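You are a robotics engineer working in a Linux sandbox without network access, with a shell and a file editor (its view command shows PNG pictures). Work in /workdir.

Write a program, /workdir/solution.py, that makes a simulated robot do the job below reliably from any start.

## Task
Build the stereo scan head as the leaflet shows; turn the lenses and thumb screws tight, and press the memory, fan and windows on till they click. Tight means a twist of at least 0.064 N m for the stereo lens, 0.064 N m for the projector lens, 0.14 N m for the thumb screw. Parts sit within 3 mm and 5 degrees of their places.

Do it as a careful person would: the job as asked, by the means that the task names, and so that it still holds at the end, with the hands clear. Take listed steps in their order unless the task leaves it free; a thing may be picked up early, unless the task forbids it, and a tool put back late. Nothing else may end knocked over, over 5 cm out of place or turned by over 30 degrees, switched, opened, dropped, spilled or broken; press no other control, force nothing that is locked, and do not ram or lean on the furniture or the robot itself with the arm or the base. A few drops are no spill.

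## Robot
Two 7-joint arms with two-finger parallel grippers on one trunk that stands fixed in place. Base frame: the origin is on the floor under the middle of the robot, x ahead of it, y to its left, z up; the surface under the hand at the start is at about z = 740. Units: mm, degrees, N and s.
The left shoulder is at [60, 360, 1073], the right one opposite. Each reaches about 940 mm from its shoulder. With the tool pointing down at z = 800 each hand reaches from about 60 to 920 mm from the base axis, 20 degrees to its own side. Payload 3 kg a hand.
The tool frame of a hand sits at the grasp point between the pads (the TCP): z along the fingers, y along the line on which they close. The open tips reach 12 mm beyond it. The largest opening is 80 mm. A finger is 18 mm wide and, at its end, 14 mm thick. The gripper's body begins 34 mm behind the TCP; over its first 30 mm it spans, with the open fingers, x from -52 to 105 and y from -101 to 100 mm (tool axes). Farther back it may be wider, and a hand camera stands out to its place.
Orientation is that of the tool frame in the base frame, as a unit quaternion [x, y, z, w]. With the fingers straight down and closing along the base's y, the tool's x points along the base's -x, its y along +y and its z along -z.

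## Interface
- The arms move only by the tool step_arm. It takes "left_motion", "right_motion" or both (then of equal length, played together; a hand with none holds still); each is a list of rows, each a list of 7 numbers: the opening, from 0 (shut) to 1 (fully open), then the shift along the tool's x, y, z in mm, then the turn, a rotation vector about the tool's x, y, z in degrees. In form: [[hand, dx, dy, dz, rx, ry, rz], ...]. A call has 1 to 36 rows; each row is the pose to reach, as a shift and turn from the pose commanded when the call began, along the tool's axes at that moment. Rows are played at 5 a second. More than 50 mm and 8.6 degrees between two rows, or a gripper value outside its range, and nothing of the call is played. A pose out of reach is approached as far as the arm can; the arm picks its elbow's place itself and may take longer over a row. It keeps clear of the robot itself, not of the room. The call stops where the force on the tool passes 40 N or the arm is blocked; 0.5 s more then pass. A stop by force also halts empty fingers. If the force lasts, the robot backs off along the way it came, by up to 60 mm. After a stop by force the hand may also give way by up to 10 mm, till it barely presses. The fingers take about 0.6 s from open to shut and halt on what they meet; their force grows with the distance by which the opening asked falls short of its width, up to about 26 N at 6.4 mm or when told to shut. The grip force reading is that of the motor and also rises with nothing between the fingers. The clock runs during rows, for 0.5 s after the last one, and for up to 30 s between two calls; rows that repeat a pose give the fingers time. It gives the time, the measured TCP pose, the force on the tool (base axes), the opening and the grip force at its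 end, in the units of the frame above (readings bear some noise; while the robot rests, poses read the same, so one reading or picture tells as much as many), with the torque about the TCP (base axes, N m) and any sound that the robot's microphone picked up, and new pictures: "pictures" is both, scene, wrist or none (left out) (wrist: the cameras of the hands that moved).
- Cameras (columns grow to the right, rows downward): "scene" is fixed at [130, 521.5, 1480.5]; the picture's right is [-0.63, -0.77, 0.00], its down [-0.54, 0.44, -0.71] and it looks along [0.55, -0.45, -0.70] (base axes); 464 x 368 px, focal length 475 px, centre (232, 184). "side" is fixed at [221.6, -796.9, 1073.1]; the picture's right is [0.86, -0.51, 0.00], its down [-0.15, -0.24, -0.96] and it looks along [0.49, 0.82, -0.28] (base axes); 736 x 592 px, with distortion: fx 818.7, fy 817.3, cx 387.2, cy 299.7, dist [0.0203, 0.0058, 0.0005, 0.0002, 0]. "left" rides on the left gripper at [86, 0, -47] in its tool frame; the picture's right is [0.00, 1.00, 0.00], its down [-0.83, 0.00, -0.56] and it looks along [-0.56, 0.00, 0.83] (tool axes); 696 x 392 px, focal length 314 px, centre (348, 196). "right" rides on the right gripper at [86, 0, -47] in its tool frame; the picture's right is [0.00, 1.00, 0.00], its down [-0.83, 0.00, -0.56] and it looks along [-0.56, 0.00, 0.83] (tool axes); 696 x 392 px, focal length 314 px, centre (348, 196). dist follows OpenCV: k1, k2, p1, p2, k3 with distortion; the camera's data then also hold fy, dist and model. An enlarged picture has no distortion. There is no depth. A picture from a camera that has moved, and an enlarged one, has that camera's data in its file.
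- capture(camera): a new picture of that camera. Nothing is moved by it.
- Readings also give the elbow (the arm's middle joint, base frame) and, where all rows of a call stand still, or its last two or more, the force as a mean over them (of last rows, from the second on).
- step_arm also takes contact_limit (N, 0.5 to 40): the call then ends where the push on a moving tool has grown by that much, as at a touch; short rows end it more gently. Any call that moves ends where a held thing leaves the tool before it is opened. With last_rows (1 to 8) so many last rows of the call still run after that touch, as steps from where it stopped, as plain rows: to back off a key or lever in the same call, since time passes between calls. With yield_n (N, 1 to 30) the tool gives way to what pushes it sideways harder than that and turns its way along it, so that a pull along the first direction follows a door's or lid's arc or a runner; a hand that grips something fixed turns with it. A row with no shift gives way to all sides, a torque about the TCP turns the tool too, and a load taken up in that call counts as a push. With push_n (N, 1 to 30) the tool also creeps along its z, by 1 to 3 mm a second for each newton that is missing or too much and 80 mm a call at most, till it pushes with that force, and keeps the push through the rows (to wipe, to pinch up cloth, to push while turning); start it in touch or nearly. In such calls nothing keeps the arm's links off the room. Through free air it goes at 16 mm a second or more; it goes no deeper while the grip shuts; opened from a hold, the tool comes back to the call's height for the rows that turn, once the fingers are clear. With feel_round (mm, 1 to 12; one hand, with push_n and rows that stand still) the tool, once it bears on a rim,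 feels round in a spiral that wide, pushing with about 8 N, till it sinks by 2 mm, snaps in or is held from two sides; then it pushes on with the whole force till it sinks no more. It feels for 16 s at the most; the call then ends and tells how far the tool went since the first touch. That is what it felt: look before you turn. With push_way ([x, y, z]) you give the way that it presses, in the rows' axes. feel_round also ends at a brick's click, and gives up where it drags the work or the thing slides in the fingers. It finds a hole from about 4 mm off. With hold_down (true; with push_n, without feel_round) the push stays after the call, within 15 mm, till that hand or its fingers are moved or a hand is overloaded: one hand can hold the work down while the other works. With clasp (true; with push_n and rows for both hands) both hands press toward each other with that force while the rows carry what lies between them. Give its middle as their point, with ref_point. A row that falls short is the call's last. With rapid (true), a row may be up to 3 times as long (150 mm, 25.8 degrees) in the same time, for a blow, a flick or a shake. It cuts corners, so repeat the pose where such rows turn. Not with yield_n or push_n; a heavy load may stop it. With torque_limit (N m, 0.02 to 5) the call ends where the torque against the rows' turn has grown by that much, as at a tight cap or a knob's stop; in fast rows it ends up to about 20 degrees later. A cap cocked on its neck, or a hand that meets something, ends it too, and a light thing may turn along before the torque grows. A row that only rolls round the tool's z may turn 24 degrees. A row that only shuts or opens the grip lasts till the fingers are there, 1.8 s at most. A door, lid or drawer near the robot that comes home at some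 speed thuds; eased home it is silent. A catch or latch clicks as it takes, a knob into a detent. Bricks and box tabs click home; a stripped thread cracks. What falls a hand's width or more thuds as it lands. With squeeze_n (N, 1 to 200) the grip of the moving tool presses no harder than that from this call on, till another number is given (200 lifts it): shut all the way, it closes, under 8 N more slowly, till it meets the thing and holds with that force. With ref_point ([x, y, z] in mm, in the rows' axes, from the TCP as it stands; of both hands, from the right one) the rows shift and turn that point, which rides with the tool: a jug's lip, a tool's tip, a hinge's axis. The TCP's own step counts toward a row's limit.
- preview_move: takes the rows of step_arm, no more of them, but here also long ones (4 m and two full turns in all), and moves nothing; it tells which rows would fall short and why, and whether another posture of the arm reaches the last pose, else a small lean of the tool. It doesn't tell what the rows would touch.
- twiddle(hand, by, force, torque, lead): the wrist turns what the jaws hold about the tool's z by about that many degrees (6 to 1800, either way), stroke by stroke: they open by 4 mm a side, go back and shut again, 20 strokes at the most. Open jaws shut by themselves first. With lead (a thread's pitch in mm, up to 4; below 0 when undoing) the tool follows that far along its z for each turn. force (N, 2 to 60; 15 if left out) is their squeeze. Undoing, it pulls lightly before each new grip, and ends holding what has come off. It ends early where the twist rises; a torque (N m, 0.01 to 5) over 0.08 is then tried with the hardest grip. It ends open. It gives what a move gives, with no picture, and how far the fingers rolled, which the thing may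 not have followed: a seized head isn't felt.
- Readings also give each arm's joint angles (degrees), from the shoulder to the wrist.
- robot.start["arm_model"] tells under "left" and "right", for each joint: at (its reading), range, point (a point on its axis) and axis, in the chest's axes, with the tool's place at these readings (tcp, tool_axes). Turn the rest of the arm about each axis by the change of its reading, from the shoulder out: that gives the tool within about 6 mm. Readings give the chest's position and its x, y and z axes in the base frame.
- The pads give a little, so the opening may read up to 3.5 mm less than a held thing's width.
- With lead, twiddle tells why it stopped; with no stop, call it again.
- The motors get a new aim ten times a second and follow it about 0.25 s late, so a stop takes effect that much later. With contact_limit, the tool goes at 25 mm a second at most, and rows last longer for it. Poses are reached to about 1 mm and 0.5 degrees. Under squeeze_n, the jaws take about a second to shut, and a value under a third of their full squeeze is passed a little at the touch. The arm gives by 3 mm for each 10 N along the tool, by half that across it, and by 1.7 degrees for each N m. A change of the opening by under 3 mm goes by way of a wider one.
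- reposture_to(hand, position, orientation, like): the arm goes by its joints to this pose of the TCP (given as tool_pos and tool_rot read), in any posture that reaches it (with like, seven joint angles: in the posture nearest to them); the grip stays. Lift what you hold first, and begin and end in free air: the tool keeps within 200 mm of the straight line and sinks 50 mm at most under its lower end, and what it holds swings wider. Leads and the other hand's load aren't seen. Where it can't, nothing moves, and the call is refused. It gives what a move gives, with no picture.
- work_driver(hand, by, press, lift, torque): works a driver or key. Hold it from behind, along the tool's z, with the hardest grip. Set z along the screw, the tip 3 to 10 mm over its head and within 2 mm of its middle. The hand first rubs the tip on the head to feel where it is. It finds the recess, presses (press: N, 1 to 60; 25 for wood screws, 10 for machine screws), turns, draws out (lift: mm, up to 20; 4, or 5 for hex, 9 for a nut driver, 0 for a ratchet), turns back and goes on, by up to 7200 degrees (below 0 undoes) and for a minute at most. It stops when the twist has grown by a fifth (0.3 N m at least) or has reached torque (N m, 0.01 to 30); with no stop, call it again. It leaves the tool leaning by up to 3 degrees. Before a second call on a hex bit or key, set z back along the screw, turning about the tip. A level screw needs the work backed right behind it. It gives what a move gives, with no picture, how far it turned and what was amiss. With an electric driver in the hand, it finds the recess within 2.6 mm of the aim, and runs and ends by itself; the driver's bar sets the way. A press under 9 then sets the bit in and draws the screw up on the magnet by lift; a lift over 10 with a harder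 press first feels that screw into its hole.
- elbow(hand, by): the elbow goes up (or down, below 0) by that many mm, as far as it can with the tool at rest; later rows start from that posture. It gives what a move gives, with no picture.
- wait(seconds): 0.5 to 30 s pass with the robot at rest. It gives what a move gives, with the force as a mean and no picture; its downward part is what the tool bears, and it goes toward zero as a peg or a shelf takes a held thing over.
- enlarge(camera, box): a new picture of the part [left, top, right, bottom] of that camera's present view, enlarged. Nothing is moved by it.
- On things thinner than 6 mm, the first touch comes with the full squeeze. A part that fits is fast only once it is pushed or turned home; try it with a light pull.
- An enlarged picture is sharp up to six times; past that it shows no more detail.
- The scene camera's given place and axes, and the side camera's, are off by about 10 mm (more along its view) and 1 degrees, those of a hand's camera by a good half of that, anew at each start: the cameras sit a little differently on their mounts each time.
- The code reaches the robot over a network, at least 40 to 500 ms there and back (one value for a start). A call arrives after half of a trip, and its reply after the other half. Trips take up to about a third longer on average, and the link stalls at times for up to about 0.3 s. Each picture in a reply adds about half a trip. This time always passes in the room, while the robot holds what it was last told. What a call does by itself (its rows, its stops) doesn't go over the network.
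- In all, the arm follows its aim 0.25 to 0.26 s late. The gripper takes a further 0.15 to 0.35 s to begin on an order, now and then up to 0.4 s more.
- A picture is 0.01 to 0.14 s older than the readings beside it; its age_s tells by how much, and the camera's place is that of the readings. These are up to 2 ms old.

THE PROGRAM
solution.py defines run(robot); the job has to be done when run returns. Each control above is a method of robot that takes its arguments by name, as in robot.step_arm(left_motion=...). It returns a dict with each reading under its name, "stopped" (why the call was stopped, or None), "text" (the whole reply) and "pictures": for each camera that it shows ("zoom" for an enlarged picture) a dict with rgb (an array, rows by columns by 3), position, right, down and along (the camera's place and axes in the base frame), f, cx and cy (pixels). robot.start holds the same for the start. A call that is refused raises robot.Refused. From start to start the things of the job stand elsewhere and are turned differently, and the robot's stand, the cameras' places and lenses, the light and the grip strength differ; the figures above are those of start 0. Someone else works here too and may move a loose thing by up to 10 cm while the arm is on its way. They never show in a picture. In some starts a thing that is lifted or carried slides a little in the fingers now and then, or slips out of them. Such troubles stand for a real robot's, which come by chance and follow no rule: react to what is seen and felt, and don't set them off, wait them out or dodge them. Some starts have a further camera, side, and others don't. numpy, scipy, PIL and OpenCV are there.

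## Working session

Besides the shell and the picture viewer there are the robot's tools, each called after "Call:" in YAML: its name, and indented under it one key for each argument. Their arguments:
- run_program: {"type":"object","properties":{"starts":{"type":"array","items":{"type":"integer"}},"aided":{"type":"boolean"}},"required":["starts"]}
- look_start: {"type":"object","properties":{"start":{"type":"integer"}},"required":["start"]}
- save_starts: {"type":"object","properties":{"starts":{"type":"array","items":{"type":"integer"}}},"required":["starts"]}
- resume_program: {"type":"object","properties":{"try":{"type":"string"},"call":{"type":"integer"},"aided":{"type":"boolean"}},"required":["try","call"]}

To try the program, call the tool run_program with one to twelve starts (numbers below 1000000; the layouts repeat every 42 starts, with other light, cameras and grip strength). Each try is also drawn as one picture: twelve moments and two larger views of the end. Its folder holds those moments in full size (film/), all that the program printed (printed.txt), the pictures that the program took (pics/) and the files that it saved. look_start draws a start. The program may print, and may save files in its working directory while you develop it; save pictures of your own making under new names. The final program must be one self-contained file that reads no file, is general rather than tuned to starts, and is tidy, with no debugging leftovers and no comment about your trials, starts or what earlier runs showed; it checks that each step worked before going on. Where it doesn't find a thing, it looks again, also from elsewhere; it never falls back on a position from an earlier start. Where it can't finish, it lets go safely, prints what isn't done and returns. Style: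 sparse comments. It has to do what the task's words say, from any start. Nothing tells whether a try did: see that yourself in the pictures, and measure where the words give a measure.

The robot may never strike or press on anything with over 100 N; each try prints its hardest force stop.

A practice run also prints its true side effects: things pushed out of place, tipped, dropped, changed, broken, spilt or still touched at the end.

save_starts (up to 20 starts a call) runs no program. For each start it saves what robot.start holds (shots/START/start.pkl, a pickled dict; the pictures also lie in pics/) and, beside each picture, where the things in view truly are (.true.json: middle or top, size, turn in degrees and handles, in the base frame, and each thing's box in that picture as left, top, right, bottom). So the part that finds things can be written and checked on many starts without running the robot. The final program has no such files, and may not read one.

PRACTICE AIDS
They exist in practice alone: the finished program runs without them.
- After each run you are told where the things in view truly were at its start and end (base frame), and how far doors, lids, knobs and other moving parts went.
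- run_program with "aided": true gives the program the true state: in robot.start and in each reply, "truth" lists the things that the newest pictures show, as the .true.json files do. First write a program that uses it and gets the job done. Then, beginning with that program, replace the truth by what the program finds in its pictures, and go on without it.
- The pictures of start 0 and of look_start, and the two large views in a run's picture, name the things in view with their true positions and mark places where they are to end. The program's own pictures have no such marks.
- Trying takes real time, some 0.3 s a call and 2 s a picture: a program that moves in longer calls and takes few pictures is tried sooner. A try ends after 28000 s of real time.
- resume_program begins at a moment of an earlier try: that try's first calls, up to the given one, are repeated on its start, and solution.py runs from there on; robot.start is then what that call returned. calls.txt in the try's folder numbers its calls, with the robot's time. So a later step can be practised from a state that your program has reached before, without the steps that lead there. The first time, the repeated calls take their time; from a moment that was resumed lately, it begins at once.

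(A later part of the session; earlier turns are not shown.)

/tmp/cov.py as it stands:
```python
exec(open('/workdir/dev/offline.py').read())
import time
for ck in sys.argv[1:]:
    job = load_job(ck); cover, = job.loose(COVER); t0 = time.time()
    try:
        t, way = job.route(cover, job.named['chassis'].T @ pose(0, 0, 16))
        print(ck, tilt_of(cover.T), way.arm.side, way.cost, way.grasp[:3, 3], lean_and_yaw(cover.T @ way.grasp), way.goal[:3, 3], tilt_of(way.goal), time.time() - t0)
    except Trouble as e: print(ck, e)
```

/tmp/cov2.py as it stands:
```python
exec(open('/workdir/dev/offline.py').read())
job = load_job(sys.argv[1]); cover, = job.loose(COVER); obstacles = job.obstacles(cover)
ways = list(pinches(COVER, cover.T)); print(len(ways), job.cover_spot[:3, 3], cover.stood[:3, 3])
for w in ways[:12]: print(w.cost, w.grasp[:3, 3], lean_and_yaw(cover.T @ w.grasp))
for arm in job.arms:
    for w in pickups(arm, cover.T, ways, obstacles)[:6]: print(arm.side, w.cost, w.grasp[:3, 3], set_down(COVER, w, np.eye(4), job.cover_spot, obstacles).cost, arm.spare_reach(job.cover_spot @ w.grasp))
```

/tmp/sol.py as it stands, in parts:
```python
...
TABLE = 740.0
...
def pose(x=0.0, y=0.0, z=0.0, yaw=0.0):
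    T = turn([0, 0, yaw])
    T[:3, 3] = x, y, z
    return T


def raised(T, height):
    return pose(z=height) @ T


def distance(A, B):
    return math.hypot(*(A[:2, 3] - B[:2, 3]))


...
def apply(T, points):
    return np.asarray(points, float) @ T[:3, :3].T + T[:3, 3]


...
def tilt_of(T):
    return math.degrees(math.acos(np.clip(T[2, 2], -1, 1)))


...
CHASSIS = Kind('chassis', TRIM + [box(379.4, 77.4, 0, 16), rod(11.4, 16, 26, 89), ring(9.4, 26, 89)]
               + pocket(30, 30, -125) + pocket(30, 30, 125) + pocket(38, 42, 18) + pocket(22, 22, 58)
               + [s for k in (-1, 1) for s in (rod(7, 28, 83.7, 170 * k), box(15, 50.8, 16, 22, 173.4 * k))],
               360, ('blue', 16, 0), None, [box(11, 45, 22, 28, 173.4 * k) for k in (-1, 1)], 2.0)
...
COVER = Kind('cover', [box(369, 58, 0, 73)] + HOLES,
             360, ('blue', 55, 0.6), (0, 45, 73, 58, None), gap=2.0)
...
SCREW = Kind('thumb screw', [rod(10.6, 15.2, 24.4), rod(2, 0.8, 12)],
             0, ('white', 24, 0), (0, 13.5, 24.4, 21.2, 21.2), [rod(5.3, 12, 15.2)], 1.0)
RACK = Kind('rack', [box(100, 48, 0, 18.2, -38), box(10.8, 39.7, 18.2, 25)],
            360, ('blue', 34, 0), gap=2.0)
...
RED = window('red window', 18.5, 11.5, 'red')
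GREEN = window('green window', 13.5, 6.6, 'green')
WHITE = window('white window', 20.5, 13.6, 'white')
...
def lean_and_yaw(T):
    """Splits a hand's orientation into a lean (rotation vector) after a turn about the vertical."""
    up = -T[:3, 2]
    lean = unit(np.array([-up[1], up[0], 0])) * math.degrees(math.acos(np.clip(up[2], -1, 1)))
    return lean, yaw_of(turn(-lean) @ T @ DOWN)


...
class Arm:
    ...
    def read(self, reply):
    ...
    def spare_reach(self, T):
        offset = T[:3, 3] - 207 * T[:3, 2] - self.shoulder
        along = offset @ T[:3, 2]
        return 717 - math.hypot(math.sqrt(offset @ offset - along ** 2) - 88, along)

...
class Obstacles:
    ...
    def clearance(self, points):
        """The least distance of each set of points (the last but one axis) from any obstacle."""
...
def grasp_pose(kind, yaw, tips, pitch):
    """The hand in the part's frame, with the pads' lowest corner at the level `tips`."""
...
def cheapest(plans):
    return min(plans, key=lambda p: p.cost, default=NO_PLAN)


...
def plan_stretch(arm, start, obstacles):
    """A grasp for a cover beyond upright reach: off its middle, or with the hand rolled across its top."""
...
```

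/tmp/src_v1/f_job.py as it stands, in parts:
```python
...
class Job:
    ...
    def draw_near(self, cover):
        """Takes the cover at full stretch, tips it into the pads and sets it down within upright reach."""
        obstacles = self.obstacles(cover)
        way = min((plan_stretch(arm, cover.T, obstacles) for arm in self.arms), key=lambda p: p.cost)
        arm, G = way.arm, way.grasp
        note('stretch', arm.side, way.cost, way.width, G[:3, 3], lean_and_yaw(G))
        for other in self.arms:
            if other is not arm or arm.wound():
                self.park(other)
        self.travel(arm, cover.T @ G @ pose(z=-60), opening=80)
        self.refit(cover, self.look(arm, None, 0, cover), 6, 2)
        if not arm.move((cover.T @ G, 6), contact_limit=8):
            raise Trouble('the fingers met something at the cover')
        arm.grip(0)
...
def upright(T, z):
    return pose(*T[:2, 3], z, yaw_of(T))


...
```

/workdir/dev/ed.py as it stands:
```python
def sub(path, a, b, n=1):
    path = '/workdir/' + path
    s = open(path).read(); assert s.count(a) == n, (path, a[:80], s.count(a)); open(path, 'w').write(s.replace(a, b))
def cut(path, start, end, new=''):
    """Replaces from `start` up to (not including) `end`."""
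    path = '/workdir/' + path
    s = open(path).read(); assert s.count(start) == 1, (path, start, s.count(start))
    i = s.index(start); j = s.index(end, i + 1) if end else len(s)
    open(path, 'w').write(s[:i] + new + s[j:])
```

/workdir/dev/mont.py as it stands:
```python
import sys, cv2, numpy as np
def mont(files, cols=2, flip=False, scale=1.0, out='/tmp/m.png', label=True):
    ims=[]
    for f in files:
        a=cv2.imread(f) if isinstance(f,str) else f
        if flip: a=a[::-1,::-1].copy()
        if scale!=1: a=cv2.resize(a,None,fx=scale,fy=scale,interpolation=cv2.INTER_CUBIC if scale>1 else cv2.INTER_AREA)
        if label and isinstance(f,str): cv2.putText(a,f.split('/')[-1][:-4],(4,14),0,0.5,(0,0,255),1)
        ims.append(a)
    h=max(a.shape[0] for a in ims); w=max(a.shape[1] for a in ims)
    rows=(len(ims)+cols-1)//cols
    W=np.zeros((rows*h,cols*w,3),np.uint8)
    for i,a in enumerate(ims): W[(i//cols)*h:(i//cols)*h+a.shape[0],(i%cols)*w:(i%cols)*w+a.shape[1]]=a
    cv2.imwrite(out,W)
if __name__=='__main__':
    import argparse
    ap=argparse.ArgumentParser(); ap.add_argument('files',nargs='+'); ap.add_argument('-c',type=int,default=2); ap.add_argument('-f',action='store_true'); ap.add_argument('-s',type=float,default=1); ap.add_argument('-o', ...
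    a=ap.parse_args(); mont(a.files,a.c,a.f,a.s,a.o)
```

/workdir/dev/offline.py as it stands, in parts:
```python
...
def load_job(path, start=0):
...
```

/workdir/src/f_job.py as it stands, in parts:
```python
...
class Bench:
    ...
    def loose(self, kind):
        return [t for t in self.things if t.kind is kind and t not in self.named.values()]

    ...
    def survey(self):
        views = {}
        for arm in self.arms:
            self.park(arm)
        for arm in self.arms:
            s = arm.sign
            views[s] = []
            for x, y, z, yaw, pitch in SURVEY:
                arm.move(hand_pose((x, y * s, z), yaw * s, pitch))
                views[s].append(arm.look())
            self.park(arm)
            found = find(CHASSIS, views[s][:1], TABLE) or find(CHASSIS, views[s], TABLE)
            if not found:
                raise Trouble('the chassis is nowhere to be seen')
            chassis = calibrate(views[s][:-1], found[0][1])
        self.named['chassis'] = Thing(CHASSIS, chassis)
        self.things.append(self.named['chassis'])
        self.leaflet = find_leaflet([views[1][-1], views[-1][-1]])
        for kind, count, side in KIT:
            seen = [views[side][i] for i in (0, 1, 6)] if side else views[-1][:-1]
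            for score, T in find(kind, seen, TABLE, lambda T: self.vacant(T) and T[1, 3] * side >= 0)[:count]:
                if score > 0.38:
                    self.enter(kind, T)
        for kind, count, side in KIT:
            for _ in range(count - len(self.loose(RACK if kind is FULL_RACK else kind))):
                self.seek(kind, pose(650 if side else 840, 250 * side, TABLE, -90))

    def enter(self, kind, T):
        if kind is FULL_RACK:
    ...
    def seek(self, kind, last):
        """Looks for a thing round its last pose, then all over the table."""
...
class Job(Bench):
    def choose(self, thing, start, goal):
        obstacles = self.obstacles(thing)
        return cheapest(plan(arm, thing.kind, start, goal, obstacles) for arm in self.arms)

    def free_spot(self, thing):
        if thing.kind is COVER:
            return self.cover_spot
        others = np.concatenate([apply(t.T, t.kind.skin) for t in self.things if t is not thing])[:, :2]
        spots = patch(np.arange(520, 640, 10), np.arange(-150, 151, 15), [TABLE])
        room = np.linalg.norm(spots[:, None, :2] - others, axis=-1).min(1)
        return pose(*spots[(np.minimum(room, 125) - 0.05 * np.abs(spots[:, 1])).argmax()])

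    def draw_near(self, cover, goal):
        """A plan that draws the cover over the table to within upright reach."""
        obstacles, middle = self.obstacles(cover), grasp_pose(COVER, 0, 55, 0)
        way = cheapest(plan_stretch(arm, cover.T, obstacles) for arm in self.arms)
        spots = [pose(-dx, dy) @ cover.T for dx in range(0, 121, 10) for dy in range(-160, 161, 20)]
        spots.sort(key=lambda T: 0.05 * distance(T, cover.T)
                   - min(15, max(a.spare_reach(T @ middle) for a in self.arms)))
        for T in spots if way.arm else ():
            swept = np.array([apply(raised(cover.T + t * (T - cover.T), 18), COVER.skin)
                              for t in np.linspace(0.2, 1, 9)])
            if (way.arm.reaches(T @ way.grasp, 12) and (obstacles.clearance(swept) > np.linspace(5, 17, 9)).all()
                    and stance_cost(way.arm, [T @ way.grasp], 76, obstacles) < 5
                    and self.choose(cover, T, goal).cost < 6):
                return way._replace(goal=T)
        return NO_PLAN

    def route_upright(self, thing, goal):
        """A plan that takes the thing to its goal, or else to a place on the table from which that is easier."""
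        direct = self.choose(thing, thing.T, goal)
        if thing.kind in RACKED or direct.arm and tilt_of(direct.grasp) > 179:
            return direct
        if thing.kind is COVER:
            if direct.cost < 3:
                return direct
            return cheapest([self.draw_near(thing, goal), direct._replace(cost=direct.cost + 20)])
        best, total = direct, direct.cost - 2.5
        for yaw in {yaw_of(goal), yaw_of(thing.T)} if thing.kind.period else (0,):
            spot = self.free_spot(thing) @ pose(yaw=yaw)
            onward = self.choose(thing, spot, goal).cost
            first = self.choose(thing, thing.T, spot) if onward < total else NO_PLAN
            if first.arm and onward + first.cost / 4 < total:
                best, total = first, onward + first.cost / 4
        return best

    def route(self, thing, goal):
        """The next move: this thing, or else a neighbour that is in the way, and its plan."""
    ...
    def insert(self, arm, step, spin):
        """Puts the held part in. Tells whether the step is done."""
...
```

```bash
cd /workdir && cat src/d_arm.py && cat dev/x_run.py
```

```text
# ---------------------------------------------------------------- arms

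DOWN = turn([0, 180, 0])
CAMERA_AT = np.array([86.0, 0.0, -48.0])
CAMERA_WAY = np.array([-0.563, 0.0, 0.827])


def hand_pose(position, yaw, pitch=0.0):
    """Fingers down. At yaw 0 the camera is on the robot's side; pitch swings the tips away from the camera."""
    return pose(*position, yaw) @ turn([0, -pitch, 0]) @ DOWN


def lean_and_yaw(T):
    """Splits a hand's orientation into a lean (rotation vector) after a turn about the vertical."""
    up = -T[:3, 2]
    lean = unit(np.array([-up[1], up[0], 0])) * math.degrees(math.acos(np.clip(up[2], -1, 1)))
    return lean, yaw_of(turn(-lean) @ T @ DOWN)


def finger_solids(width):
    half = width / 2
    return [s for k in (-1, 1)
            for s in (box(20, 15, -10, 11, 0, k * (half + 7)), box(22, 22, -40, -10, 0, k * (half + 17)))]


class Trouble(Exception):
    pass


class Lost(Trouble):
    """A thing is not where it was thought to be."""


class Missing(Lost):
    """A thing has gone before it was touched."""


class Stuck(Lost):
    """The thing in the fingers is fast to something."""


class Regrip(Trouble):
    """The held thing has to be set down and taken anew."""


class Arm:
    """Tracks the commanded pose (`aim`), about which the measured one (`at`) scatters, and the thing it holds."""

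    def __init__(self, robot, side):
        self.robot, self.side = robot, side
        self.sign = 1 if side == 'left' else -1
        self.shoulder = np.array([60.0, 360.0 * self.sign, 1073.0])
        self.mount = np.zeros(7)
        self.held = self.hold = self.seen = self.held_width = None
        self.clicked = False
        self.read(robot.start)
        self.opening = self.width
        self.resync()

    def read(self, reply):
        self.reply = reply
        self.at = np.eye(4)
        self.at[:3, :3] = Rotation.from_quat(reply[self.side + '_tool_rot']).as_matrix()
        self.at[:3, 3] = reply[self.side + '_tool_pos']
        self.width = reply[self.side + '_width']
        self.force = np.array(reply[self.side + '_wrist_force'], float)
        self.clicked |= 'snap' in reply.get('text', '')
        if self.held:
            self.held.T = self.at @ self.hold

    def resync(self):
        give = self.force @ self.at[:3, :3] * [0.15, 0.15, 0.3] * (np.linalg.norm(self.force) > 2)
        self.aim, self.doubt = self.at @ pose(*-give), np.array([4.0, 0.1])

    def forearm(self, T):
        """The way that the forearm points with the elbow up, along the tool's axes."""
        x, y, z = T[:3, 3] - 207 * T[:3, 2] - self.shoulder
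        span = min(max(math.hypot(x, y, z) - 70, 100), 719)
        dip = math.acos((393 ** 2 + span ** 2 - 327 ** 2) / (786 * span)) - math.atan2(z, math.hypot(x, y)) - 0.21
        return unit(np.array([x, y, -math.hypot(x, y) * math.tan(min(dip, 1.4))])) @ T[:3, :3]

    def wrist_turn(self, T):
        """How far the last joint is from the middle of its range at T, in degrees."""
        x, y, _ = self.forearm(T)
        return wrap(self.sign * math.degrees(math.atan2(-y, -x)) + 48)

    def wrist(self, T):
        return apply(T, [*-88 * unit(self.forearm(T)[:2]), -207])

    def spare_reach(self, T):
        offset = T[:3, 3] - 207 * T[:3, 2] - self.shoulder
        along = offset @ T[:3, 2]
        return 717 - math.hypot(math.sqrt(offset @ offset - along ** 2) - 88, along)

    def reaches(self, T, spare=6):
        return self.spare_reach(T) > spare and abs(self.wrist_turn(T)) < 160 and T[1, 3] * self.sign > -230

    def lifted(self, T, level):
        """The pose raised to the level, or as near to it as the arm reaches."""
        higher = (raised(T, by) for by in np.arange(level - T[2, 3], 0, -10))
        return next((H for H in higher if self.spare_reach(H) > min(4, self.spare_reach(T))), T)

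    def between(self, A, B, speed):
        (lean_a, yaw_a), (lean_b, yaw_b) = lean_and_yaw(A), lean_and_yaw(B)
        spin = self.sign * (self.wrist_turn(B) - self.wrist_turn(A))
        spin += wrap(yaw_b - yaw_a - spin)
        angle = abs(spin) + np.linalg.norm(lean_b - lean_a)
        n = max(1, math.ceil(np.linalg.norm(B[:3, 3] - A[:3, 3]) / speed), math.ceil(angle / 8))
        path = []
        for t in np.arange(1, n + 1) / n:
            T = turn(lean_a + t * (lean_b - lean_a)) @ pose(yaw=yaw_a + t * spin) @ DOWN
            T[:3, 3] = A[:3, 3] + t * (B[:3, 3] - A[:3, 3])
            path.append(T)
        return path

    def play(self, path, opening=None, **options):
        """One call through the poses of `path`. Tells whether it ran to its end."""
        self.opening = self.opening if opening is None else float(np.clip(opening, 0, 80))
        steps = [inv(self.aim) @ T for T in path]
        rows = [[min(1.0, self.opening / 80)] + [float(x) for x in (*D[:3, 3], *rotvec_of(D))] for D in steps]
        self.read(self.robot.step_arm(**{self.side + '_motion': rows}, **options))
        whole = not self.reply['stopped'] and 'out of reach' not in self.reply['text']
        if self.held and (self.width < 0.3 * self.held_width or 'left the tool' in str(self.reply['stopped'])):
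            self.resync()
            name, self.held = self.held.kind.name, None
            raise Lost(f'the {name} has left the fingers')
        error = inv(path[-1]) @ self.at
        if not whole or {'push_n', 'yield_n'} & set(options) or np.linalg.norm(error[:3, 3]) > 9:
            self.resync()
            return whole
        strides = np.linalg.norm(np.diff([self.aim[:3, 3]] + [T[:3, 3] for T in path], axis=0), axis=1)
        self.aim = path[-1].copy()
        if strides.sum() > 0.4 and np.linalg.norm(self.force) < 4.5:
            scatter = np.array([0.45 ** 2 + (0.04 * strides[-5:].max()) ** 2, 0.12 ** 2])
            self.doubt += [strides.sum() ** 2 * math.radians(1) ** 2 * self.doubt[1] + 0.005, 0.0005]
            gain = self.doubt / (self.doubt + scatter)
            self.aim = nudge(self.aim, np.r_[gain[0] * error[:3, 3], gain[1] * np.radians(rotvec_of(error))])
            self.doubt *= 1 - gain
        return True

    def move(self, *legs, speed=40.0, opening=None, **options):
        """Goes through poses; a leg may also be (pose, mm per row)."""
        path, last = [], self.aim
        for leg in legs:
            goal, stride = leg if isinstance(leg, tuple) else (leg, speed)
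            if not np.allclose(goal, last, atol=1e-6):
                path += self.between(last, goal, stride)
            last = goal
        path += [last] * 2
        while path:
            n = 1
            while n < min(36, len(path)) and np.linalg.norm(rotvec_of(inv(self.aim) @ path[n])) < 160:
                n += 1
            if not self.play(path[:n], opening, **options):
                return False
            path = path[n:]
        return True

    def wound(self):
        joints = self.reply[self.side + '_joint angles']
        return abs(joints[0]) > 75 or abs(joints[2]) > 55

    def unwind(self):
        """Back to the elbow-up posture; the hand has to be in free air."""
        position, offset = self.at[:3, 3].tolist(), self.at[:3, 3] - self.shoulder
        orientation = Rotation.from_matrix(self.at[:3, :3]).as_quat().tolist()
        bearing = math.degrees(math.atan2(offset[1], offset[0]))
        like = [-self.sign * bearing, 0, 0, 120, 0, 60, float(self.wrist_turn(self.at)) - 48]
        with contextlib.suppress(self.robot.Refused):
            self.read(self.robot.reposture_to(hand=self.side, position=position, orientation=orientation, like=like))
            self.resync()

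    def home_in(self, goal, within=0.35):
        """Small corrections till the measured place is right, the height aside."""
        for attempt in range(12):
            miss = goal[:3, 3] - self.at[:3, 3]
            if math.hypot(*miss[:2]) < within * (1 + attempt / 10) and abs(miss[2]) < 0.9:
                return
            self.play([raised(goal, 0.5)] + [goal] * 3)

    def grip(self, opening, **options):
        self.play([self.aim] * 3, opening, **options)

    def take(self, thing, hold):
        self.held, self.hold, self.held_width = thing, hold, self.width
        thing.T = self.at @ hold

    def lift(self, by):
        """Straight up with the held thing, unless more than its weight comes along."""
        start = self.aim
        self.move((raised(start, by), 5), contact_limit=10)
        if self.reply['stopped'] or self.force[2] < (-6 if self.held.kind is COVER else -3.2):
            self.move((start, 5), contact_limit=10)
            raise Stuck(f'the {self.held.kind.name} is stuck')

    def slid(self, drop):
        down = inv(self.at) @ raised(self.at, -drop)
        self.seen = down @ self.seen
        self.take(self.held, down @ self.hold)

    def let_go(self, margin=3.5):
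        self.held = None
        self.grip(self.width + 1 + 2 * margin)

    def twiddle(self, by, force, torque, lead):
        """Turns what is between the fingers. Tells the twist at which that has stopped, if it has."""
        self.held = None
        self.read(self.robot.twiddle(hand=self.side, by=by, force=force, torque=torque, lead=lead))
        self.resync()
        self.opening = self.width
        why = self.reply['stopped'] or ''
        felt = re.search(r'at about ([\d.]+) N m', why)
        return torque if 'torque asked for' in why else float(felt[1]) if felt else 0.0

    def press(self, force, rows=8, rock=0.0, **options):
        """Pushes straight down, rocking by so many degrees about the vertical."""
        way, here = [float(x) for x in -self.aim[2, :3]], pose(*self.aim[:3, 3])
        turns = rock * np.sin(2 * np.pi * np.minimum(np.arange(1, rows + 1) / 16, 1))
        path = [here @ pose(yaw=a) @ inv(here) @ self.aim for a in turns]
        return self.play(path, push_n=force, push_way=way, **options)

    def look(self, target=None, radius=0.0):
        """A picture; enlarged round `target` where that is in view."""
        picture = None
        if target is not None:
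            camera = nudge(self.at @ pose(*CAMERA_AT) @ turn([0, -34.25, 0]) @ pose(yaw=90), self.mount)
            x, y, depth = apply(inv(camera), target)
            half = max(radius * 314 / max(depth, 1), 33)
            if half < 170:
                u = np.clip(348 + 314 * x / depth, half * 1.775, 696 - half * 1.775)
                v = np.clip(196 + 314 * y / depth, half, 392 - half)
                frame = [u - half * 1.775, v - half, u + half * 1.775, v + half]
                picture = self.robot.enlarge(camera=self.side, box=[round(float(k)) for k in frame])['pictures']['zoom']
        picture = picture or self.robot.capture(camera=self.side)['pictures'][self.side]
        fingers = self.at, finger_solids(self.width)
        return View(dict(picture, position=apply(self.at, CAMERA_AT)), self.mount, [fingers])


import pickle, base64, time, traceback, zlib
np.set_printoptions(precision=2, suppress=True, linewidth=200)
LOG = open('log.txt', 'w')
def note(*a):
    print(*['%.2f' % x if isinstance(x, float) else x for x in a], file=LOG, flush=True)
class Spy:
    def __init__(self, robot, n=0):
        self._r, self.start, self.n = robot, robot.start, n
        self.Refused = robot.Refused
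    def __getattr__(self, name):
        f = getattr(self._r, name)
        def call(**k):
            r = f(**k); self.n += 1
            side = k.get('hand') or k.get('camera') or ('left' if 'left_motion' in k else 'right')
            opts = {a: b for a, b in k.items() if 'motion' not in a and a not in ('hand', 'camera', 'push_way', 'box')}
            rows = k.get(side + '_motion')
            words = [l for l in r['text'].split('\n') if l and not any(l.startswith(p) for p in ('left joints', 'right joints', 'clock', 'left_', 'right_', 'chest', 'truth'))] if name not in ('enlarge', 'capture') else []
            if side + '_tool_pos' in r and name not in ('enlarge', 'capture'):
                note('   #%d %s %s %s %s t=%.0f j=%s p=%s F=%s M=%.3f g=%.0f w=%.1f %s' % (self.n, name, side[0], len(rows) if rows else '', opts or '', r['clock'], ','.join('%.0f' % j for j in r[side + '_joint angles']), np.array(r[side + '_tool_pos']),
                     np.array(r[side + '_wrist_force']), r[side + '_wrist_torque'][2], r[side + '_gripper_force'], r[side + '_width'], ' | '.join(words)[:700]))
            return r
        return call
_init = View.__init__
VIEWS = []
def _keep(self, picture, mount, blockers=()):
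    _init(self, picture, mount, blockers); self.picture = picture; self.no = SPY.n; VIEWS.extend([] if WATCH else [self])
View.__init__ = _keep
_sure = Sighting.sure
def _shown(self, T):
    out = _sure(self, T); ims = []
    for v in self.views:
        a = v.picture['rgb'][:, :, ::-1].copy()
        for p in Edges(self.look.model, T, v).uv: cv2.circle(a, tuple(int(x) for x in np.round(p * 16)), 14, (255, 0, 255), -1, cv2.LINE_AA, 4)
        for q in np.linspace(0, 1, 20): cv2.circle(a, tuple(int(x) for x in v.project(apply(T, [0, 0, self.kind.height + 8 * q]))), 2, (0, 255, 255), -1)
        h, w = a.shape[:2]; ims.append(cv2.resize(a[:, (w - h) // 2:(w + h) // 2] if self.kind.radius < 100 else a, (260, 260), interpolation=cv2.INTER_AREA))
    cv2.imwrite('s%03d.jpg' % SPY.n, np.hstack(ims))
    pickle.dump((self.kind.name, [(v.picture, v.mount, v.blockers) for v in self.views], self.point, T), open('s%03d.pkl' % SPY.n, 'wb'))
    note('   picture s%03d' % SPY.n, 'accepted' if out is not None else 'rejected')
    return out
Sighting.sure = _shown
_seek = Bench.seek
def _saved_seek(self, kind, last):
    if WATCH: self.lost = (kind.name, last); save(self, 'seek')
    return _seek(self, kind, last)
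Bench.seek = _saved_seek
_route = Job.route
def _saved_route(self, thing, goal):
    if not thing.stands: save(self, 'route')
    return _route(self, thing, goal)
Job.route = _saved_route
_fit = fit
def fit(model, T, views, *a, **k):
    out = _fit(model, T, views, *a, **k)
    if WATCH and any(x.model is model for x in KINDS.values()):
        v = views[-1]
        name = [n for n, x in globals().items() if isinstance(x, Kind) and x.model is model]
        d = inv(T) @ out
        note('      fit #%d' % v.no, name, 'moved', d[:3, 3], rotvec_of(d), 'support %.2f %.2f' % support(model, out, views))
        if not hasattr(v, 'drawn'): v.drawn = v.picture['rgb'][:, :, ::-1].copy()
        for p in Edges(model, out, v).uv:
            cv2.circle(v.drawn, tuple(int(x) for x in np.round(p * 16)), 14, (255, 0, 255), -1, cv2.LINE_AA, 4)
        cv2.imwrite('v%03d.jpg' % v.no, v.drawn)
        v.fits = getattr(v, 'fits', []) + [(name, T, out)]
        pickle.dump((v.picture, v.mount, v.blockers, v.fits), open('v%03d.pkl' % v.no, 'wb'))
    return out
WATCH = False
KINDS = {n: x for n, x in list(globals().items()) if isinstance(x, Kind)}
def save(job, label):
    name = lambda k: [n for n, x in KINDS.items() if x is k][0]
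    S = dict(n=SPY.n, things=[(name(t.kind), {k: v for k, v in vars(t).items() if k != 'kind'}) for t in job.things], named={k: job.things.index(t) for k, t in job.named.items()},
             arms=[{k: v for k, v in vars(a).items() if k not in ('robot', 'reply', 'held')} for a in job.arms], other={k: v for k, v in vars(job).items() if k not in ('robot', 'arms', 'things', 'named', 'sight', 'target') and not callable(v)})
    pickle.dump(S, open('ck_%03d.pkl' % SPY.n, 'wb'))
    note('== checkpoint', label, 'call', SPY.n)
def restore(job, S):
    for n, d in S['things']:
        t = Thing(KINDS[n], d['T']); vars(t).update(d); job.things.append(t)
    job.named = {k: job.things[i] for k, i in S['named'].items()}
    for a, d in zip(job.arms, S['arms']): vars(a).update(d)
    vars(job).update(S['other']); SPY.n = S['n']
def run(robot):
    global SPY, WATCH
    SPY = Spy(robot)
    job = Job(SPY)
    job.lost = None
    try:
        if STATE: restore(job, pickle.loads(zlib.decompress(base64.b64decode(STATE))))
        else:
            job.survey()
            for t in job.things: note(t.kind.name, t.T[:3, 3], yaw_of(t.T))
            note('leaflet', job.leaflet[:3, 3], yaw_of(job.leaflet))
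            save(job, 'survey')
            pickle.dump([(v.picture, v.mount, v.blockers) for v in VIEWS], open('survey.pkl', 'wb'))
        WATCH = True
        if STATE and job.lost and SEEK: job.seek([k for k in KINDS.values() if k.name == job.lost[0]][0], job.lost[-1])
        if 'experiment' in globals(): return experiment(job)
        for step in STEPS[:LAST]:
            if step.name not in job.named:
                job.fit_part(step); save(job, step.name)
        job.finish()
    except Exception as e:
        note(traceback.format_exc()); print(len(job.named), repr(e)[:150])
```

```bash
cd /workdir && cp -r src old/src_v11 && python3 - <<'E'
import sys; sys.path.insert(0,'dev')
from ed import *
sub('src/f_job.py', "def draw_near(self, cover, goal):", "def draw_near(self, cover, goal, bound):")
sub('src/f_job.py', "and self.choose(cover, T, goal).cost < 6):", "and self.choose(cover, T, goal).cost < bound):")
sub('src/f_job.py', """            return cheapest([self.draw_near(thing, goal), direct._replace(cost=direct.cost + 20)])
""", """            nearer = self.draw_near(thing, goal, min(6, direct.cost - 1.5))
            return nearer if nearer.arm else direct
""")
E
grep -h "^cover /" runs/03[678]_start*/log.txt | awk '{print $1,$2,$3,$4,$5,$6}' | head -80; sed -i 's/, cover.stood\[:3, 3\])/)/' /tmp/cov2.py; timeout 300 python3 /tmp/cov2.py runs/040_start98/ck_140.pkl
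```

```text
cover / cover final left 2.95
cover / cover relay right 2.77
cover / cover final right 0.32
cover / cover relay right 2.82
cover / cover final right 0.56
cover / cover relay left 2.63
cover / cover final right 0.49
cover / cover relay right 5.48
cover / cover final right 0.49
cover / cover relay left 5.68
cover / cover final right 0.82
cover / cover relay right 2.12
cover / cover final right 0.35
cover / cover relay right 1.26
cover / cover final right 0.43
cover / cover relay right 2.72
cover / cover final right 0.42
cover / cover relay right 3.42
cover / cover final right 0.54
cover / cover relay right 1.02
cover / cover final right 0.37
cover / cover relay left 1.04
cover / cover final left 0.38
cover / cover final left 0.55
cover / cover relay left 2.69
cover / cover final right 0.48
cover / cover relay right 1.35
cover / cover final right 0.42
cover / cover final right 1.69
cover / cover relay right 2.96
cover / cover final right 0.50
cover / cover relay right 2.11
cover / cover final right 0.45
cover / cover relay right 4.86
cover / cover final right 0.43
cover / cover relay right 4.10
cover / cover final right 0.50
cover / cover relay left 1.04
cover / cover final left 0.25
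cover / cover relay right 1.05
cover / cover final right 0.30
cover / cover relay right 1.02
cover / cover final right 0.38
cover / cover relay left 1.04
cover / cover final left 0.40
cover / cover final left 0.52
cover / cover relay left 2.69
cover / cover final right 0.48
cover / cover relay right 1.37
cover / cover final right 0.42
cover / cover final right 2.12
cover / cover relay right 2.92
cover / cover final right 0.50
cover / cover relay right 2.11
cover / cover final right 0.45
cover / cover relay right 4.89
cover / cover final right 0.43
cover / cover relay right 4.27
cover / cover final right 0.50
cover / cover relay left 1.04
cover / cover final left 0.25
cover / cover relay right 1.05
cover / cover final right 0.29
12 [816.13 -29.8  740.  ]
2.8713166788033107 [-61.87   0.    54.9 ] (array([  0.3 , -11.68,   0.  ]), 91.44967553492636)
2.8713166788033107 [-61.88   0.    67.15] (array([  0.3 , -11.68,   0.  ]), 91.44967553492636)
0.8097659457099649 [-0.02  0.   54.97] (array([  0.3 , -11.68,   0.  ]), 91.44967553492636)
0.8097659457099649 [-0.03  0.   67.22] (array([  0.3 , -11.68,   0.  ]), 91.44967553492636)
2.8713166788033107 [61.83  0.   55.04] (array([  0.3 , -11.68,   0.  ]), 91.44967553492636)
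2.8713166788033107 [61.81  0.   67.29] (array([  0.3 , -11.68,   0.  ]), 91.44967553492636)
2.8713166788033107 [61.83  0.   55.04] (array([  0.3 , -11.68,   0.  ]), -88.55032446507366)
2.8713166788033107 [61.81  0.   67.29] (array([  0.3 , -11.68,   0.  ]), -88.55032446507366)
0.8097659457099649 [-0.02  0.   54.97] (array([  0.3 , -11.68,   0.  ]), -88.55032446507366)
0.8097659457099649 [-0.03  0.   67.22] (array([  0.3 , -11.68,   0.  ]), -88.55032446507366)
2.8713166788033107 [-61.87   0.    54.9 ] (array([  0.3 , -11.68,   0.  ]), -88.55032446507366)
2.8713166788033107 [-61.88   0.    67.15] (array([  0.3 , -11.68,   0.  ]), -88.55032446507366)
left 0.8967110984155862 [-0.03  0.   67.22] inf -47.8492555980655
left 0.8985062753977482 [-0.02  0.   54.97] inf -48.89429536506486
left 2.9523083717010983 [61.81  0.   67.29] inf -73.86805505431084
left 2.956276658922358 [61.83  0.   55.04] inf -74.8787586425226
left 2.985428405251336 [-61.88   0.    67.15] inf -25.628335569878573
left 2.9865000143969773 [-61.87   0.    54.9 ] inf -26.704600412772947
right 0.9452996689686571 [-0.03  0.   67.22] inf -22.541352951943054
right 0.9465404735020846 [-0.02  0.   54.97] inf -23.608919850175425
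right 2.98030174605559 [-61.88   0.    67.15] inf -53.02750504084895
right 2.982401726744612 [-61.87   0.    54.9 ] inf -54.05286326884732
right 3.0455230426843203 [61.81  0.   67.29] inf 4.3206637925504765
right 3.0463572932807135 [61.83  0.   55.04] inf 3.2129199174700034
```

```bash
cd /workdir && python3 - <<'E'
import sys; sys.path.insert(0,'dev')
from ed import *
sub('src/f_job.py', """    def free_spot(self, thing):
        if thing.kind is COVER:
            return self.cover_spot
""", """    def spots_near(self, start):
        \"\"\"Places for the cover, first those that are near `start` and within upright reach.\"\"\"
        middle = grasp_pose(COVER, 0, 55, 0)
        return sorted((pose(-dx, dy) @ start for dx in range(0, 121, 10) for dy in range(-160, 161, 20)),
                      key=lambda T: distance(T, start) / 20 - min(15, max(a.spare_reach(T @ middle) for a in self.arms)))

    def free_spot(self, thing):
        if thing.kind is COVER:
            obstacles, start = self.obstacles(thing), upright(thing.T, TABLE) if self.cover_spot is None else self.cover_spot
            spots = (T for T in self.spots_near(start) if obstacles.clearance(apply(raised(T, 18), COVER.skin)) > 15)
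            return next(spots, start)
""")
sub('src/f_job.py', """        obstacles, middle = self.obstacles(cover), grasp_pose(COVER, 0, 55, 0)
        way = cheapest(plan_stretch(arm, cover.T, obstacles) for arm in self.arms)
        spots = [pose(-dx, dy) @ cover.T for dx in range(0, 121, 10) for dy in range(-160, 161, 20)]
        spots.sort(key=lambda T: 0.05 * distance(T, cover.T)
                   - min(15, max(a.spare_reach(T @ middle) for a in self.arms)))
        for T in spots if way.arm else ():
""", """        obstacles = self.obstacles(cover)
        way = cheapest(plan_stretch(arm, cover.T, obstacles) for arm in self.arms)
        for T in self.spots_near(cover.T) if way.arm else ():
""")
E
grep -n "cover_spot" src/*.py dev/*.py | cut -c1-170
```

```text
src/f_job.py:53:        self.leaflet = self.cover_spot = self.target = None
src/f_job.py:326:            obstacles, start = self.obstacles(thing), upright(thing.T, TABLE) if self.cover_spot is None else self.cover_spot
src/f_job.py:665:            self.cover_spot = thing.T if thing.kind is COVER else self.cover_spot
```

```bash
cd /workdir && python3 - <<'E'
import sys; sys.path.insert(0,'dev')
from ed import *
cut('src/f_job.py', "    def spots_near(self, start):", "        others = np.concatenate([apply(t.T, t.kind.skin) for t in self.things if t is not thing])", '''    def spots_near(self, start):
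        """Places for the cover, first those that are near `start` and within upright reach."""
        def cost(T):
            return distance(T, start) / 20 - min(15, max(arm.spare_reach(T @ middle) for arm in self.arms))

        middle = grasp_pose(COVER, 0, 55, 0)
        return sorted((pose(-dx, dy) @ start for dx in range(0, 121, 10) for dy in range(-160, 161, 20)), key=cost)

    def free_spot(self, thing):
        if thing.kind is COVER:
            obstacles, skin = self.obstacles(thing), COVER.skin + [0, 0, 18]
            spots = (T for T in self.spots_near(self.cover_spot) if obstacles.clearance(apply(T, skin)) > 15)
            return next(spots, self.cover_spot)
''')
sub('src/f_job.py', """                self.seek(kind, pose(650 if side else 840, 250 * side, TABLE, -90))
""", """                self.seek(kind, pose(650 if side else 840, 250 * side, TABLE, -90))
        self.cover_spot = upright(self.loose(COVER)[0].T, TABLE)
""")
E
timeout 400 python3 /tmp/cov.py runs/040_start98/ck_{140,160,275}.pkl; cat dev/t_cover.py; cat dev/t_rec.py; cat dev/final.py
```

```text
runs/040_start98/ck_140.pkl there is no way to grip the cover
runs/040_start98/ck_160.pkl there is no way to grip the cover
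runs/040_start98/ck_275.pkl there is no way to grip the cover
import glob, json, pickle, types
exec(''.join(open(f).read() for f in sorted(glob.glob('/workdir/src/*.py'))))
for k in range(20):
    th = {}
    for f in glob.glob('/workdir/shots/%d/pics/*.true.json' % k):
        for t in json.load(open(f))['things']: th[t['name']] = t
    s = pickle.load(open('/workdir/shots/%d/start.pkl' % k, 'rb'))
    R = types.SimpleNamespace(start=s)
    arms = [Arm(R, 'left'), Arm(R, 'right')]
    c, ch, m = th['scanner cover'], th['scanner chassis'], th.get('memory module', {'centre': [0, 0]})
    T = pose(*c['centre'][:2], 740, c['yaw'])
    out = []
    for arm in arms:
        row = []
        for u in (0, 60, 110, 165):
            best = 99
            for roll in range(0, 40, 2):
                if any(arm.reaches(T @ pose(-arm.sign * u, 0, 62) @ turn([roll, 0, 0]) @ hand_pose((0, 0, 0), yaw, p), 8) for yaw in (0, 180) for p in range(-35, 36, 5)):
                    best = roll; break
            row.append(best)
        out.append(row)
    print(k, c['centre'][:2], c['yaw'], 'chassis', ch['centre'][:2], ch['yaw'], 'mem', m['centre'][:2], out)
import os; os.environ['OMP_NUM_THREADS']=os.environ['OPENBLAS_NUM_THREADS']='1'
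exec(open('/workdir/dev/drops.py').read())
import time, multiprocessing
cv2.setNumThreads(1); note = lambda *a: None
def one(p):
    D = load_drop(p); kind = KINDS[D['kind']]; t = D['truth']
    t0 = time.time()
    job = D['job']
    wide = places(kind, D['wide'], job.things, job.leaflet, np.r_[D['last'][:2], TABLE + 15], 240, 6)
    d = [np.linalg.norm(q - t['centre']) for _, q in wide]
    q = wide[np.argmin(d)][1] if d and min(d) < 30 else np.array(t['centre'])
    fine = places(kind, D['close'], job.things, job.leaflet, q, 24, 2)
    q = fine[0][1] if fine else q
    extra = 'rank %s %s off %.0f' % (np.argmin(d) if d and min(d) < 30 else '-', ['%.2f' % w[0] for w in wide], np.linalg.norm(q - t['centre']))
    S = Sighting(kind, D['close'], q, job.obstacles()); sure = S.sure; S.sure = lambda T: T; T = S.recognise(pose(*q - [0, 0, kind.height / 2], -90)); score = float(sure(T) is not None)
    look = LIKENESS[kind]
    err = np.linalg.norm(apply(T, [0, 0, kind.height / 2]) - t['centre'])
    ok = abs(tilt_of(T) - t['tilt']) < 6 and err < 5
    ims = []
    for v in D['close']:
        a = draw(v, [(look.model, T)]); h, w = a.shape[:2]
        for q in np.linspace(0, 1, 20): cv2.circle(a, tuple(int(x) for x in v.project(apply(T, [0, 0, kind.height + 8 * q]))), 2, (0, 255, 255), -1)
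        ims.append(cv2.resize(a[:, (w - h) // 2:(w + h) // 2], (260, 260), interpolation=cv2.INTER_AREA))
    a = np.hstack(ims); cv2.putText(a, D['path'], (4, 14), 0, 0.5, (0, 0, 255), 1)
    cv2.imwrite('/tmp/rec/%s.png' % D['path'], a); pickle.dump(T, open('/tmp/rec/%s.pkl' % D['path'], 'wb'))
    return '%s %-10s %s score %.2f (%.2f %.2f) tilt %.0f/%d err %.1f %.0fs' % ('ok ' if ok else 'BAD', D['kind'], D['path'], score, support(look.model, T, D['close'])[0], look.agreement(T, D['close'])[0], tilt_of(T), t['tilt'], err, time.time() - t0) + ' ' + extra
os.makedirs('/tmp/rec', exist_ok=True)
todo = []
for p in PATHS:
    D = pickle.load(open(p, 'rb'))
    if D['close'] and D['truth'] and (len(sys.argv) < 2 or D['kind'] in sys.argv[1:]): todo.append((D['kind'], p))
with multiprocessing.Pool(2) as pool:
    for r in pool.imap(one, [p for _, p in sorted(todo)]): print(r, flush=True)
"""Writes the tidy solution.py and lints it."""
import ast, glob, re, sys, collections, builtins
src = ''.join(open(f).read() for f in sorted(glob.glob('/workdir/src/*.py')))
src = re.sub(r'(?m)^ *note\(.*\)\n', '', src).rstrip() + '\n'
assert not re.search(r'\bnote\(', src)
open(sys.argv[1] if len(sys.argv) > 1 else '/workdir/solution.py', 'w').write(src)
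tree = ast.parse(src)
loads = collections.Counter(n.id for n in ast.walk(tree) if isinstance(n, ast.Name) and isinstance(n.ctx, ast.Load))
attrs = collections.Counter(n.attr for n in ast.walk(tree) if isinstance(n, ast.Attribute) and isinstance(n.ctx, ast.Load))
top = set(dir(builtins))
for n in tree.body:
    names = [n.name] if isinstance(n, (ast.FunctionDef, ast.ClassDef)) else [a.asname or a.name for a in n.names] if isinstance(n, (ast.Import, ast.ImportFrom)) else \
        [x.id for t in getattr(n, 'targets', []) for x in ast.walk(t) if isinstance(x, ast.Name)]
    for name in names:
        if name in top: print('redefined', name)
        top.add(name)
        if not loads[name] and name != 'run': print('unused', name)
for n in ast.walk(tree):
    if isinstance(n, ast.ClassDef):
        for m in n.body:
            if isinstance(m, ast.FunctionDef) and not attrs[m.name] and not m.name.startswith('__'): print('unused method', n.name, m.name)
    if isinstance(n, ast.Attribute) and isinstance(n.ctx, ast.Store) and not attrs[n.attr]: print('unused attribute', n.attr, n.lineno)
funcs = [f for n in tree.body for f in ([n] if isinstance(n, ast.FunctionDef) else [m for m in n.body if isinstance(m, ast.FunctionDef)] if isinstance(n, ast.ClassDef) else [])]
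for f in funcs:
    stored = {x.id for x in ast.walk(f) if isinstance(x, ast.Name) and isinstance(x.ctx, ast.Store)} | {x.arg for x in ast.walk(f) if isinstance(x, ast.arg)} \
        | {x.name for x in ast.walk(f) if isinstance(x, (ast.ExceptHandler, ast.FunctionDef)) and x.name and x is not f}
    used = {x.id for x in ast.walk(f) if isinstance(x, ast.Name) and isinstance(x.ctx, ast.Load)}
    if stored - used - {'_', 'self'}: print('unused local', f.name, stored - used - {'_', 'self'})
    if used - stored - top: print('undefined', f.name, used - stored - top)
    if stored & top: print('shadows', f.name, stored & top)
lines = src.split('\n')
for i, l in enumerate(lines):
    if len(l) > 120 or l != l.rstrip(): print('line', i + 1)
    if l.startswith('# ------') and (lines[i - 1] or lines[i - 2] or not lines[i - 3]): print('spacing', i + 1)
print(len(lines), 'lines')
```

```bash
cd /workdir && cat > /tmp/cov3.py <<'E'
exec(open('/workdir/dev/offline.py').read())
import time
job = load_job(sys.argv[1]); cover, = job.loose(COVER)
print([(t.kind.name, t.T[:2,3].round()) for t in job.things])
print(job.free_spot(cover)[:3,3])
job.things = [t for t in job.things if t.kind in (CHASSIS, COVER, RACK, SCREW, RED, GREEN, WHITE)]
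print(job.free_spot(cover)[:3,3]); t0 = time.time()
t, way = job.route(cover, job.named['chassis'].T @ pose(0, 0, 16))
print(tilt_of(cover.T), way.arm.side, way.cost, way.grasp[:3, 3], lean_and_yaw(cover.T @ way.grasp), way.goal[:3, 3], tilt_of(way.goal), time.time() - t0)
E
timeout 300 python3 /tmp/cov3.py runs/040_start98/ck_140.pkl
```

```text
[('chassis', array([709., -21.])), ('rack', array([849., 276.])), ('memory module', array([849., 276.])), ('thumb screw', array([834., 309.])), ('thumb screw', array([818., 345.])), ('heat sink', array([604., 253.])), ('fan', array([571., 308.])), ('red window', array([602., 372.])), ('red window', array([687., 279.])), ('green window', array([752., 319.])), ('white window', array([750., 437.])), ('pattern projector', array([ 625., -396.])), ('camera module', array([ 585., -207.])), ('camera module', array([ 674., -325.])), ('texture camera', array([ 818., -260.])), ('drying cartridge', array([ 739., -372.])), ('stripe slide', array([ 570., -386.])), ('stereo lens', array([ 526., -147.])), ('stereo lens', array([ 726., -253.])), ('projector lens', array([ 617., -126.])), ('processor board', array([582., 135.])), ('cover', array([705., -21.]))]
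[816.13  50.2  740.  ]
[ 806.13 -109.8   740.  ]
11.67993761766715 right 1.2676966317300349 [-0.03  0.   67.22] (array([  0.3 , -11.68,   0.  ]), 91.44967553492636) [ 806.13 -109.8   740.  ] 0.0 0.9043178558349609
```

```bash
cd /workdir && cat dev/e_lane.py; echo -----; cat dev/e_near.py; cat dev/build.py; ls runs | tail -20
```

```text
def experiment(job):
    start = SPY._r.start
    rng = np.random.default_rng(int(abs(start['left_wrist_force'][0]) * 1000) + int(start['left_tool_pos'][0]))
    pending = []
    def sight(arm, step, spin):
        if pending:
            t = pending.pop()
            thing, base = arm.held, job.named[step.base]
            hover = raised(base.T @ pose(step.u, 0, 0, spin), step.entry + 35) @ inv(arm.hold)
            legs = []
            arm.move = lambda *l, **k: legs.extend([x[0] if isinstance(x, tuple) else x for x in l]) or True
            job.travel(arm, hover); del arm.move
            path = [T for A, B in zip([arm.aim] + legs, legs) if not np.allclose(A, B) for T in arm.between(A, B, 22)]
            n = max(1, int(t * len(path)))
            arm.move(*path[:n], speed=23)
            arm.held = None
            arm.play(path[n:n + 4] + [path[n:n + 4][-1]] * 2 if t and path[n:] else [arm.aim] * 3, arm.width + 12)
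            note('DROP', t, thing.kind.name, thing.middle, tilt_of(thing.T))
            raise Lost('dropped on purpose')
        return Job.sight(job, arm, step, spin)
    job.sight = sight
    def tighten(thing, step, goal):
        note('UNTIGHTENED', thing.T[:3, 3] - goal[:3, 3]); return True
    job.tighten = tighten
    windows = [s.name for s in STEPS[16:]]; unlucky = rng.choice(windows)
    for name, drops in [('cover', []), ('left screw', [rng.choice([0, 0, rng.uniform(0.1, 1)])]), ('right screw', [rng.uniform(0.2, 1)])] + [(w, [rng.uniform(0.3, 1)] * int(w == unlucky)) for w in windows]:
        step, = [s for s in STEPS if s.name == name]
        pending[:] = drops
        try:
            job.fit_part(step); save(job, step.name)
        except Trouble as e:
            note('TROUBLE', traceback.format_exc()); print('failed', name, e); job.finish()
    job.finish()
STATIONS = STATIONS[:1]
-----
POS = {0: [496, 162, 1066], 1: [547, 222, 1072], 2: [522, 235, 1014], 3: [530, 198, 1065], 4: [581, 276, 1013], 5: [544, 227, 1088], 6: [553, 211, 1003], 7: [644, 194, 1039], 8: [622, 255, 1104], 9: [477, 228, 1089], 10: [503, 147, 1007], 11: [604, 260, 1085], 12: [622, 221, 1006], 13: [576, 305, 1040], 14: [487, 167, 1028], 15: [583, 254, 1085], 16: [577, 147, 1103], 17: [507, 203, 1015], 18: [659, 148, 1090], 19: [634, 189, 1069]}
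ORDERS = [['board*', 'heat sink*', 'memory0', 'fan*'], ['board', 'heat sink', 'memory*', 'fan*', 'left camera*', 'left lens*'], ['projector*', 'slide*', 'projector lens*'],
          ['projector', 'right camera', 'right lens*', 'cartridge*', 'texture camera*'], ['cover*', 'left screw*', 'right screw*', 'white window*', 'green window*']]
def experiment(job):
    start = SPY._r.start
    rng = np.random.default_rng(int(abs(start['left_wrist_force'][0]) * 1000) + int(start['left_tool_pos'][0]))
    pending = []
    def sight(arm, step, spin):
        if pending:
            t = pending.pop()
            thing, base = arm.held, job.named[step.base]
            hover = raised(base.T @ pose(step.u, 0, 0, spin), 110 if thing.kind is COVER else step.entry + 35) @ inv(arm.hold)
            legs = []
            arm.move = lambda *l, **k: legs.extend([x[0] if isinstance(x, tuple) else x for x in l]) or True
            job.travel(arm, hover); del arm.move
            path = [T for A, B in zip([arm.aim] + legs, legs) if not np.allclose(A, B) for T in arm.between(A, B, 22)]
            n = max(1, int(t * len(path)))
            arm.move(*path[:n], speed=23)
            arm.held = None
            arm.play(path[n:n + 4] + [path[n:n + 4][-1]] * 2 if t and path[n:] else [arm.aim] * 3, arm.width + 12)
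            note('DROP', t, thing.kind.name, thing.middle, tilt_of(thing.T))
            raise Lost('dropped on purpose')
        return Job.sight(job, arm, step, spin)
    job.sight = sight
    def tighten(thing, step, goal):
        note('UNTIGHTENED', thing.T[:3, 3] - goal[:3, 3]); return True
    job.tighten = tighten
    n = min(POS, key=lambda k: np.linalg.norm(np.array(POS[k]) - start['left_tool_pos'])); print('order', n % 5)
    for name, drops in [(x.rstrip('*0'), [0] if x[-1] == '0' else [min(1, rng.uniform(0.8, 1.1))] if x[-1] == '*' else []) for x in ORDERS[n % 5]]:
        step, = [s for s in STEPS if s.name == name]
        pending[:] = drops
        if step.base not in job.named: continue
        try:
            job.fit_part(step); save(job, step.name)
        except Trouble as e:
            note('TROUBLE', traceback.format_exc()); print('failed', name, e); job.finish()
    job.finish()
STATIONS = STATIONS[:1]
import glob, sys, base64, zlib
src = ''.join(open(f).read() for f in sorted(glob.glob('/workdir/src/*.py')))
state, last, extras = None, 99, []
for a in sys.argv[1:]:
    if a.endswith('.pkl'): state = base64.b64encode(zlib.compress(open(a, 'rb').read())).decode()
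    elif a == 'seek': pass
    elif a.isdigit(): last = int(a)
    else: extras.append(a)
if extras: src += '\nSTATE = %r\nLAST = %d\nSEEK = %r\n' % (state, last, 'seek' in sys.argv)
for extra in extras:
    src += '\n\n' + open(extra).read()
open('/workdir/solution.py', 'w').write(src.rstrip() + '\n')
compile(src, 's', 'exec')
038_start70
038_start71
038_start72
038_start73
039_start84
039_start85
039_start86
039_start87
039_start88
039_start89
040_start90
040_start91
040_start92
040_start93
040_start94
040_start95
040_start96
040_start97
040_start98
040_start99
```

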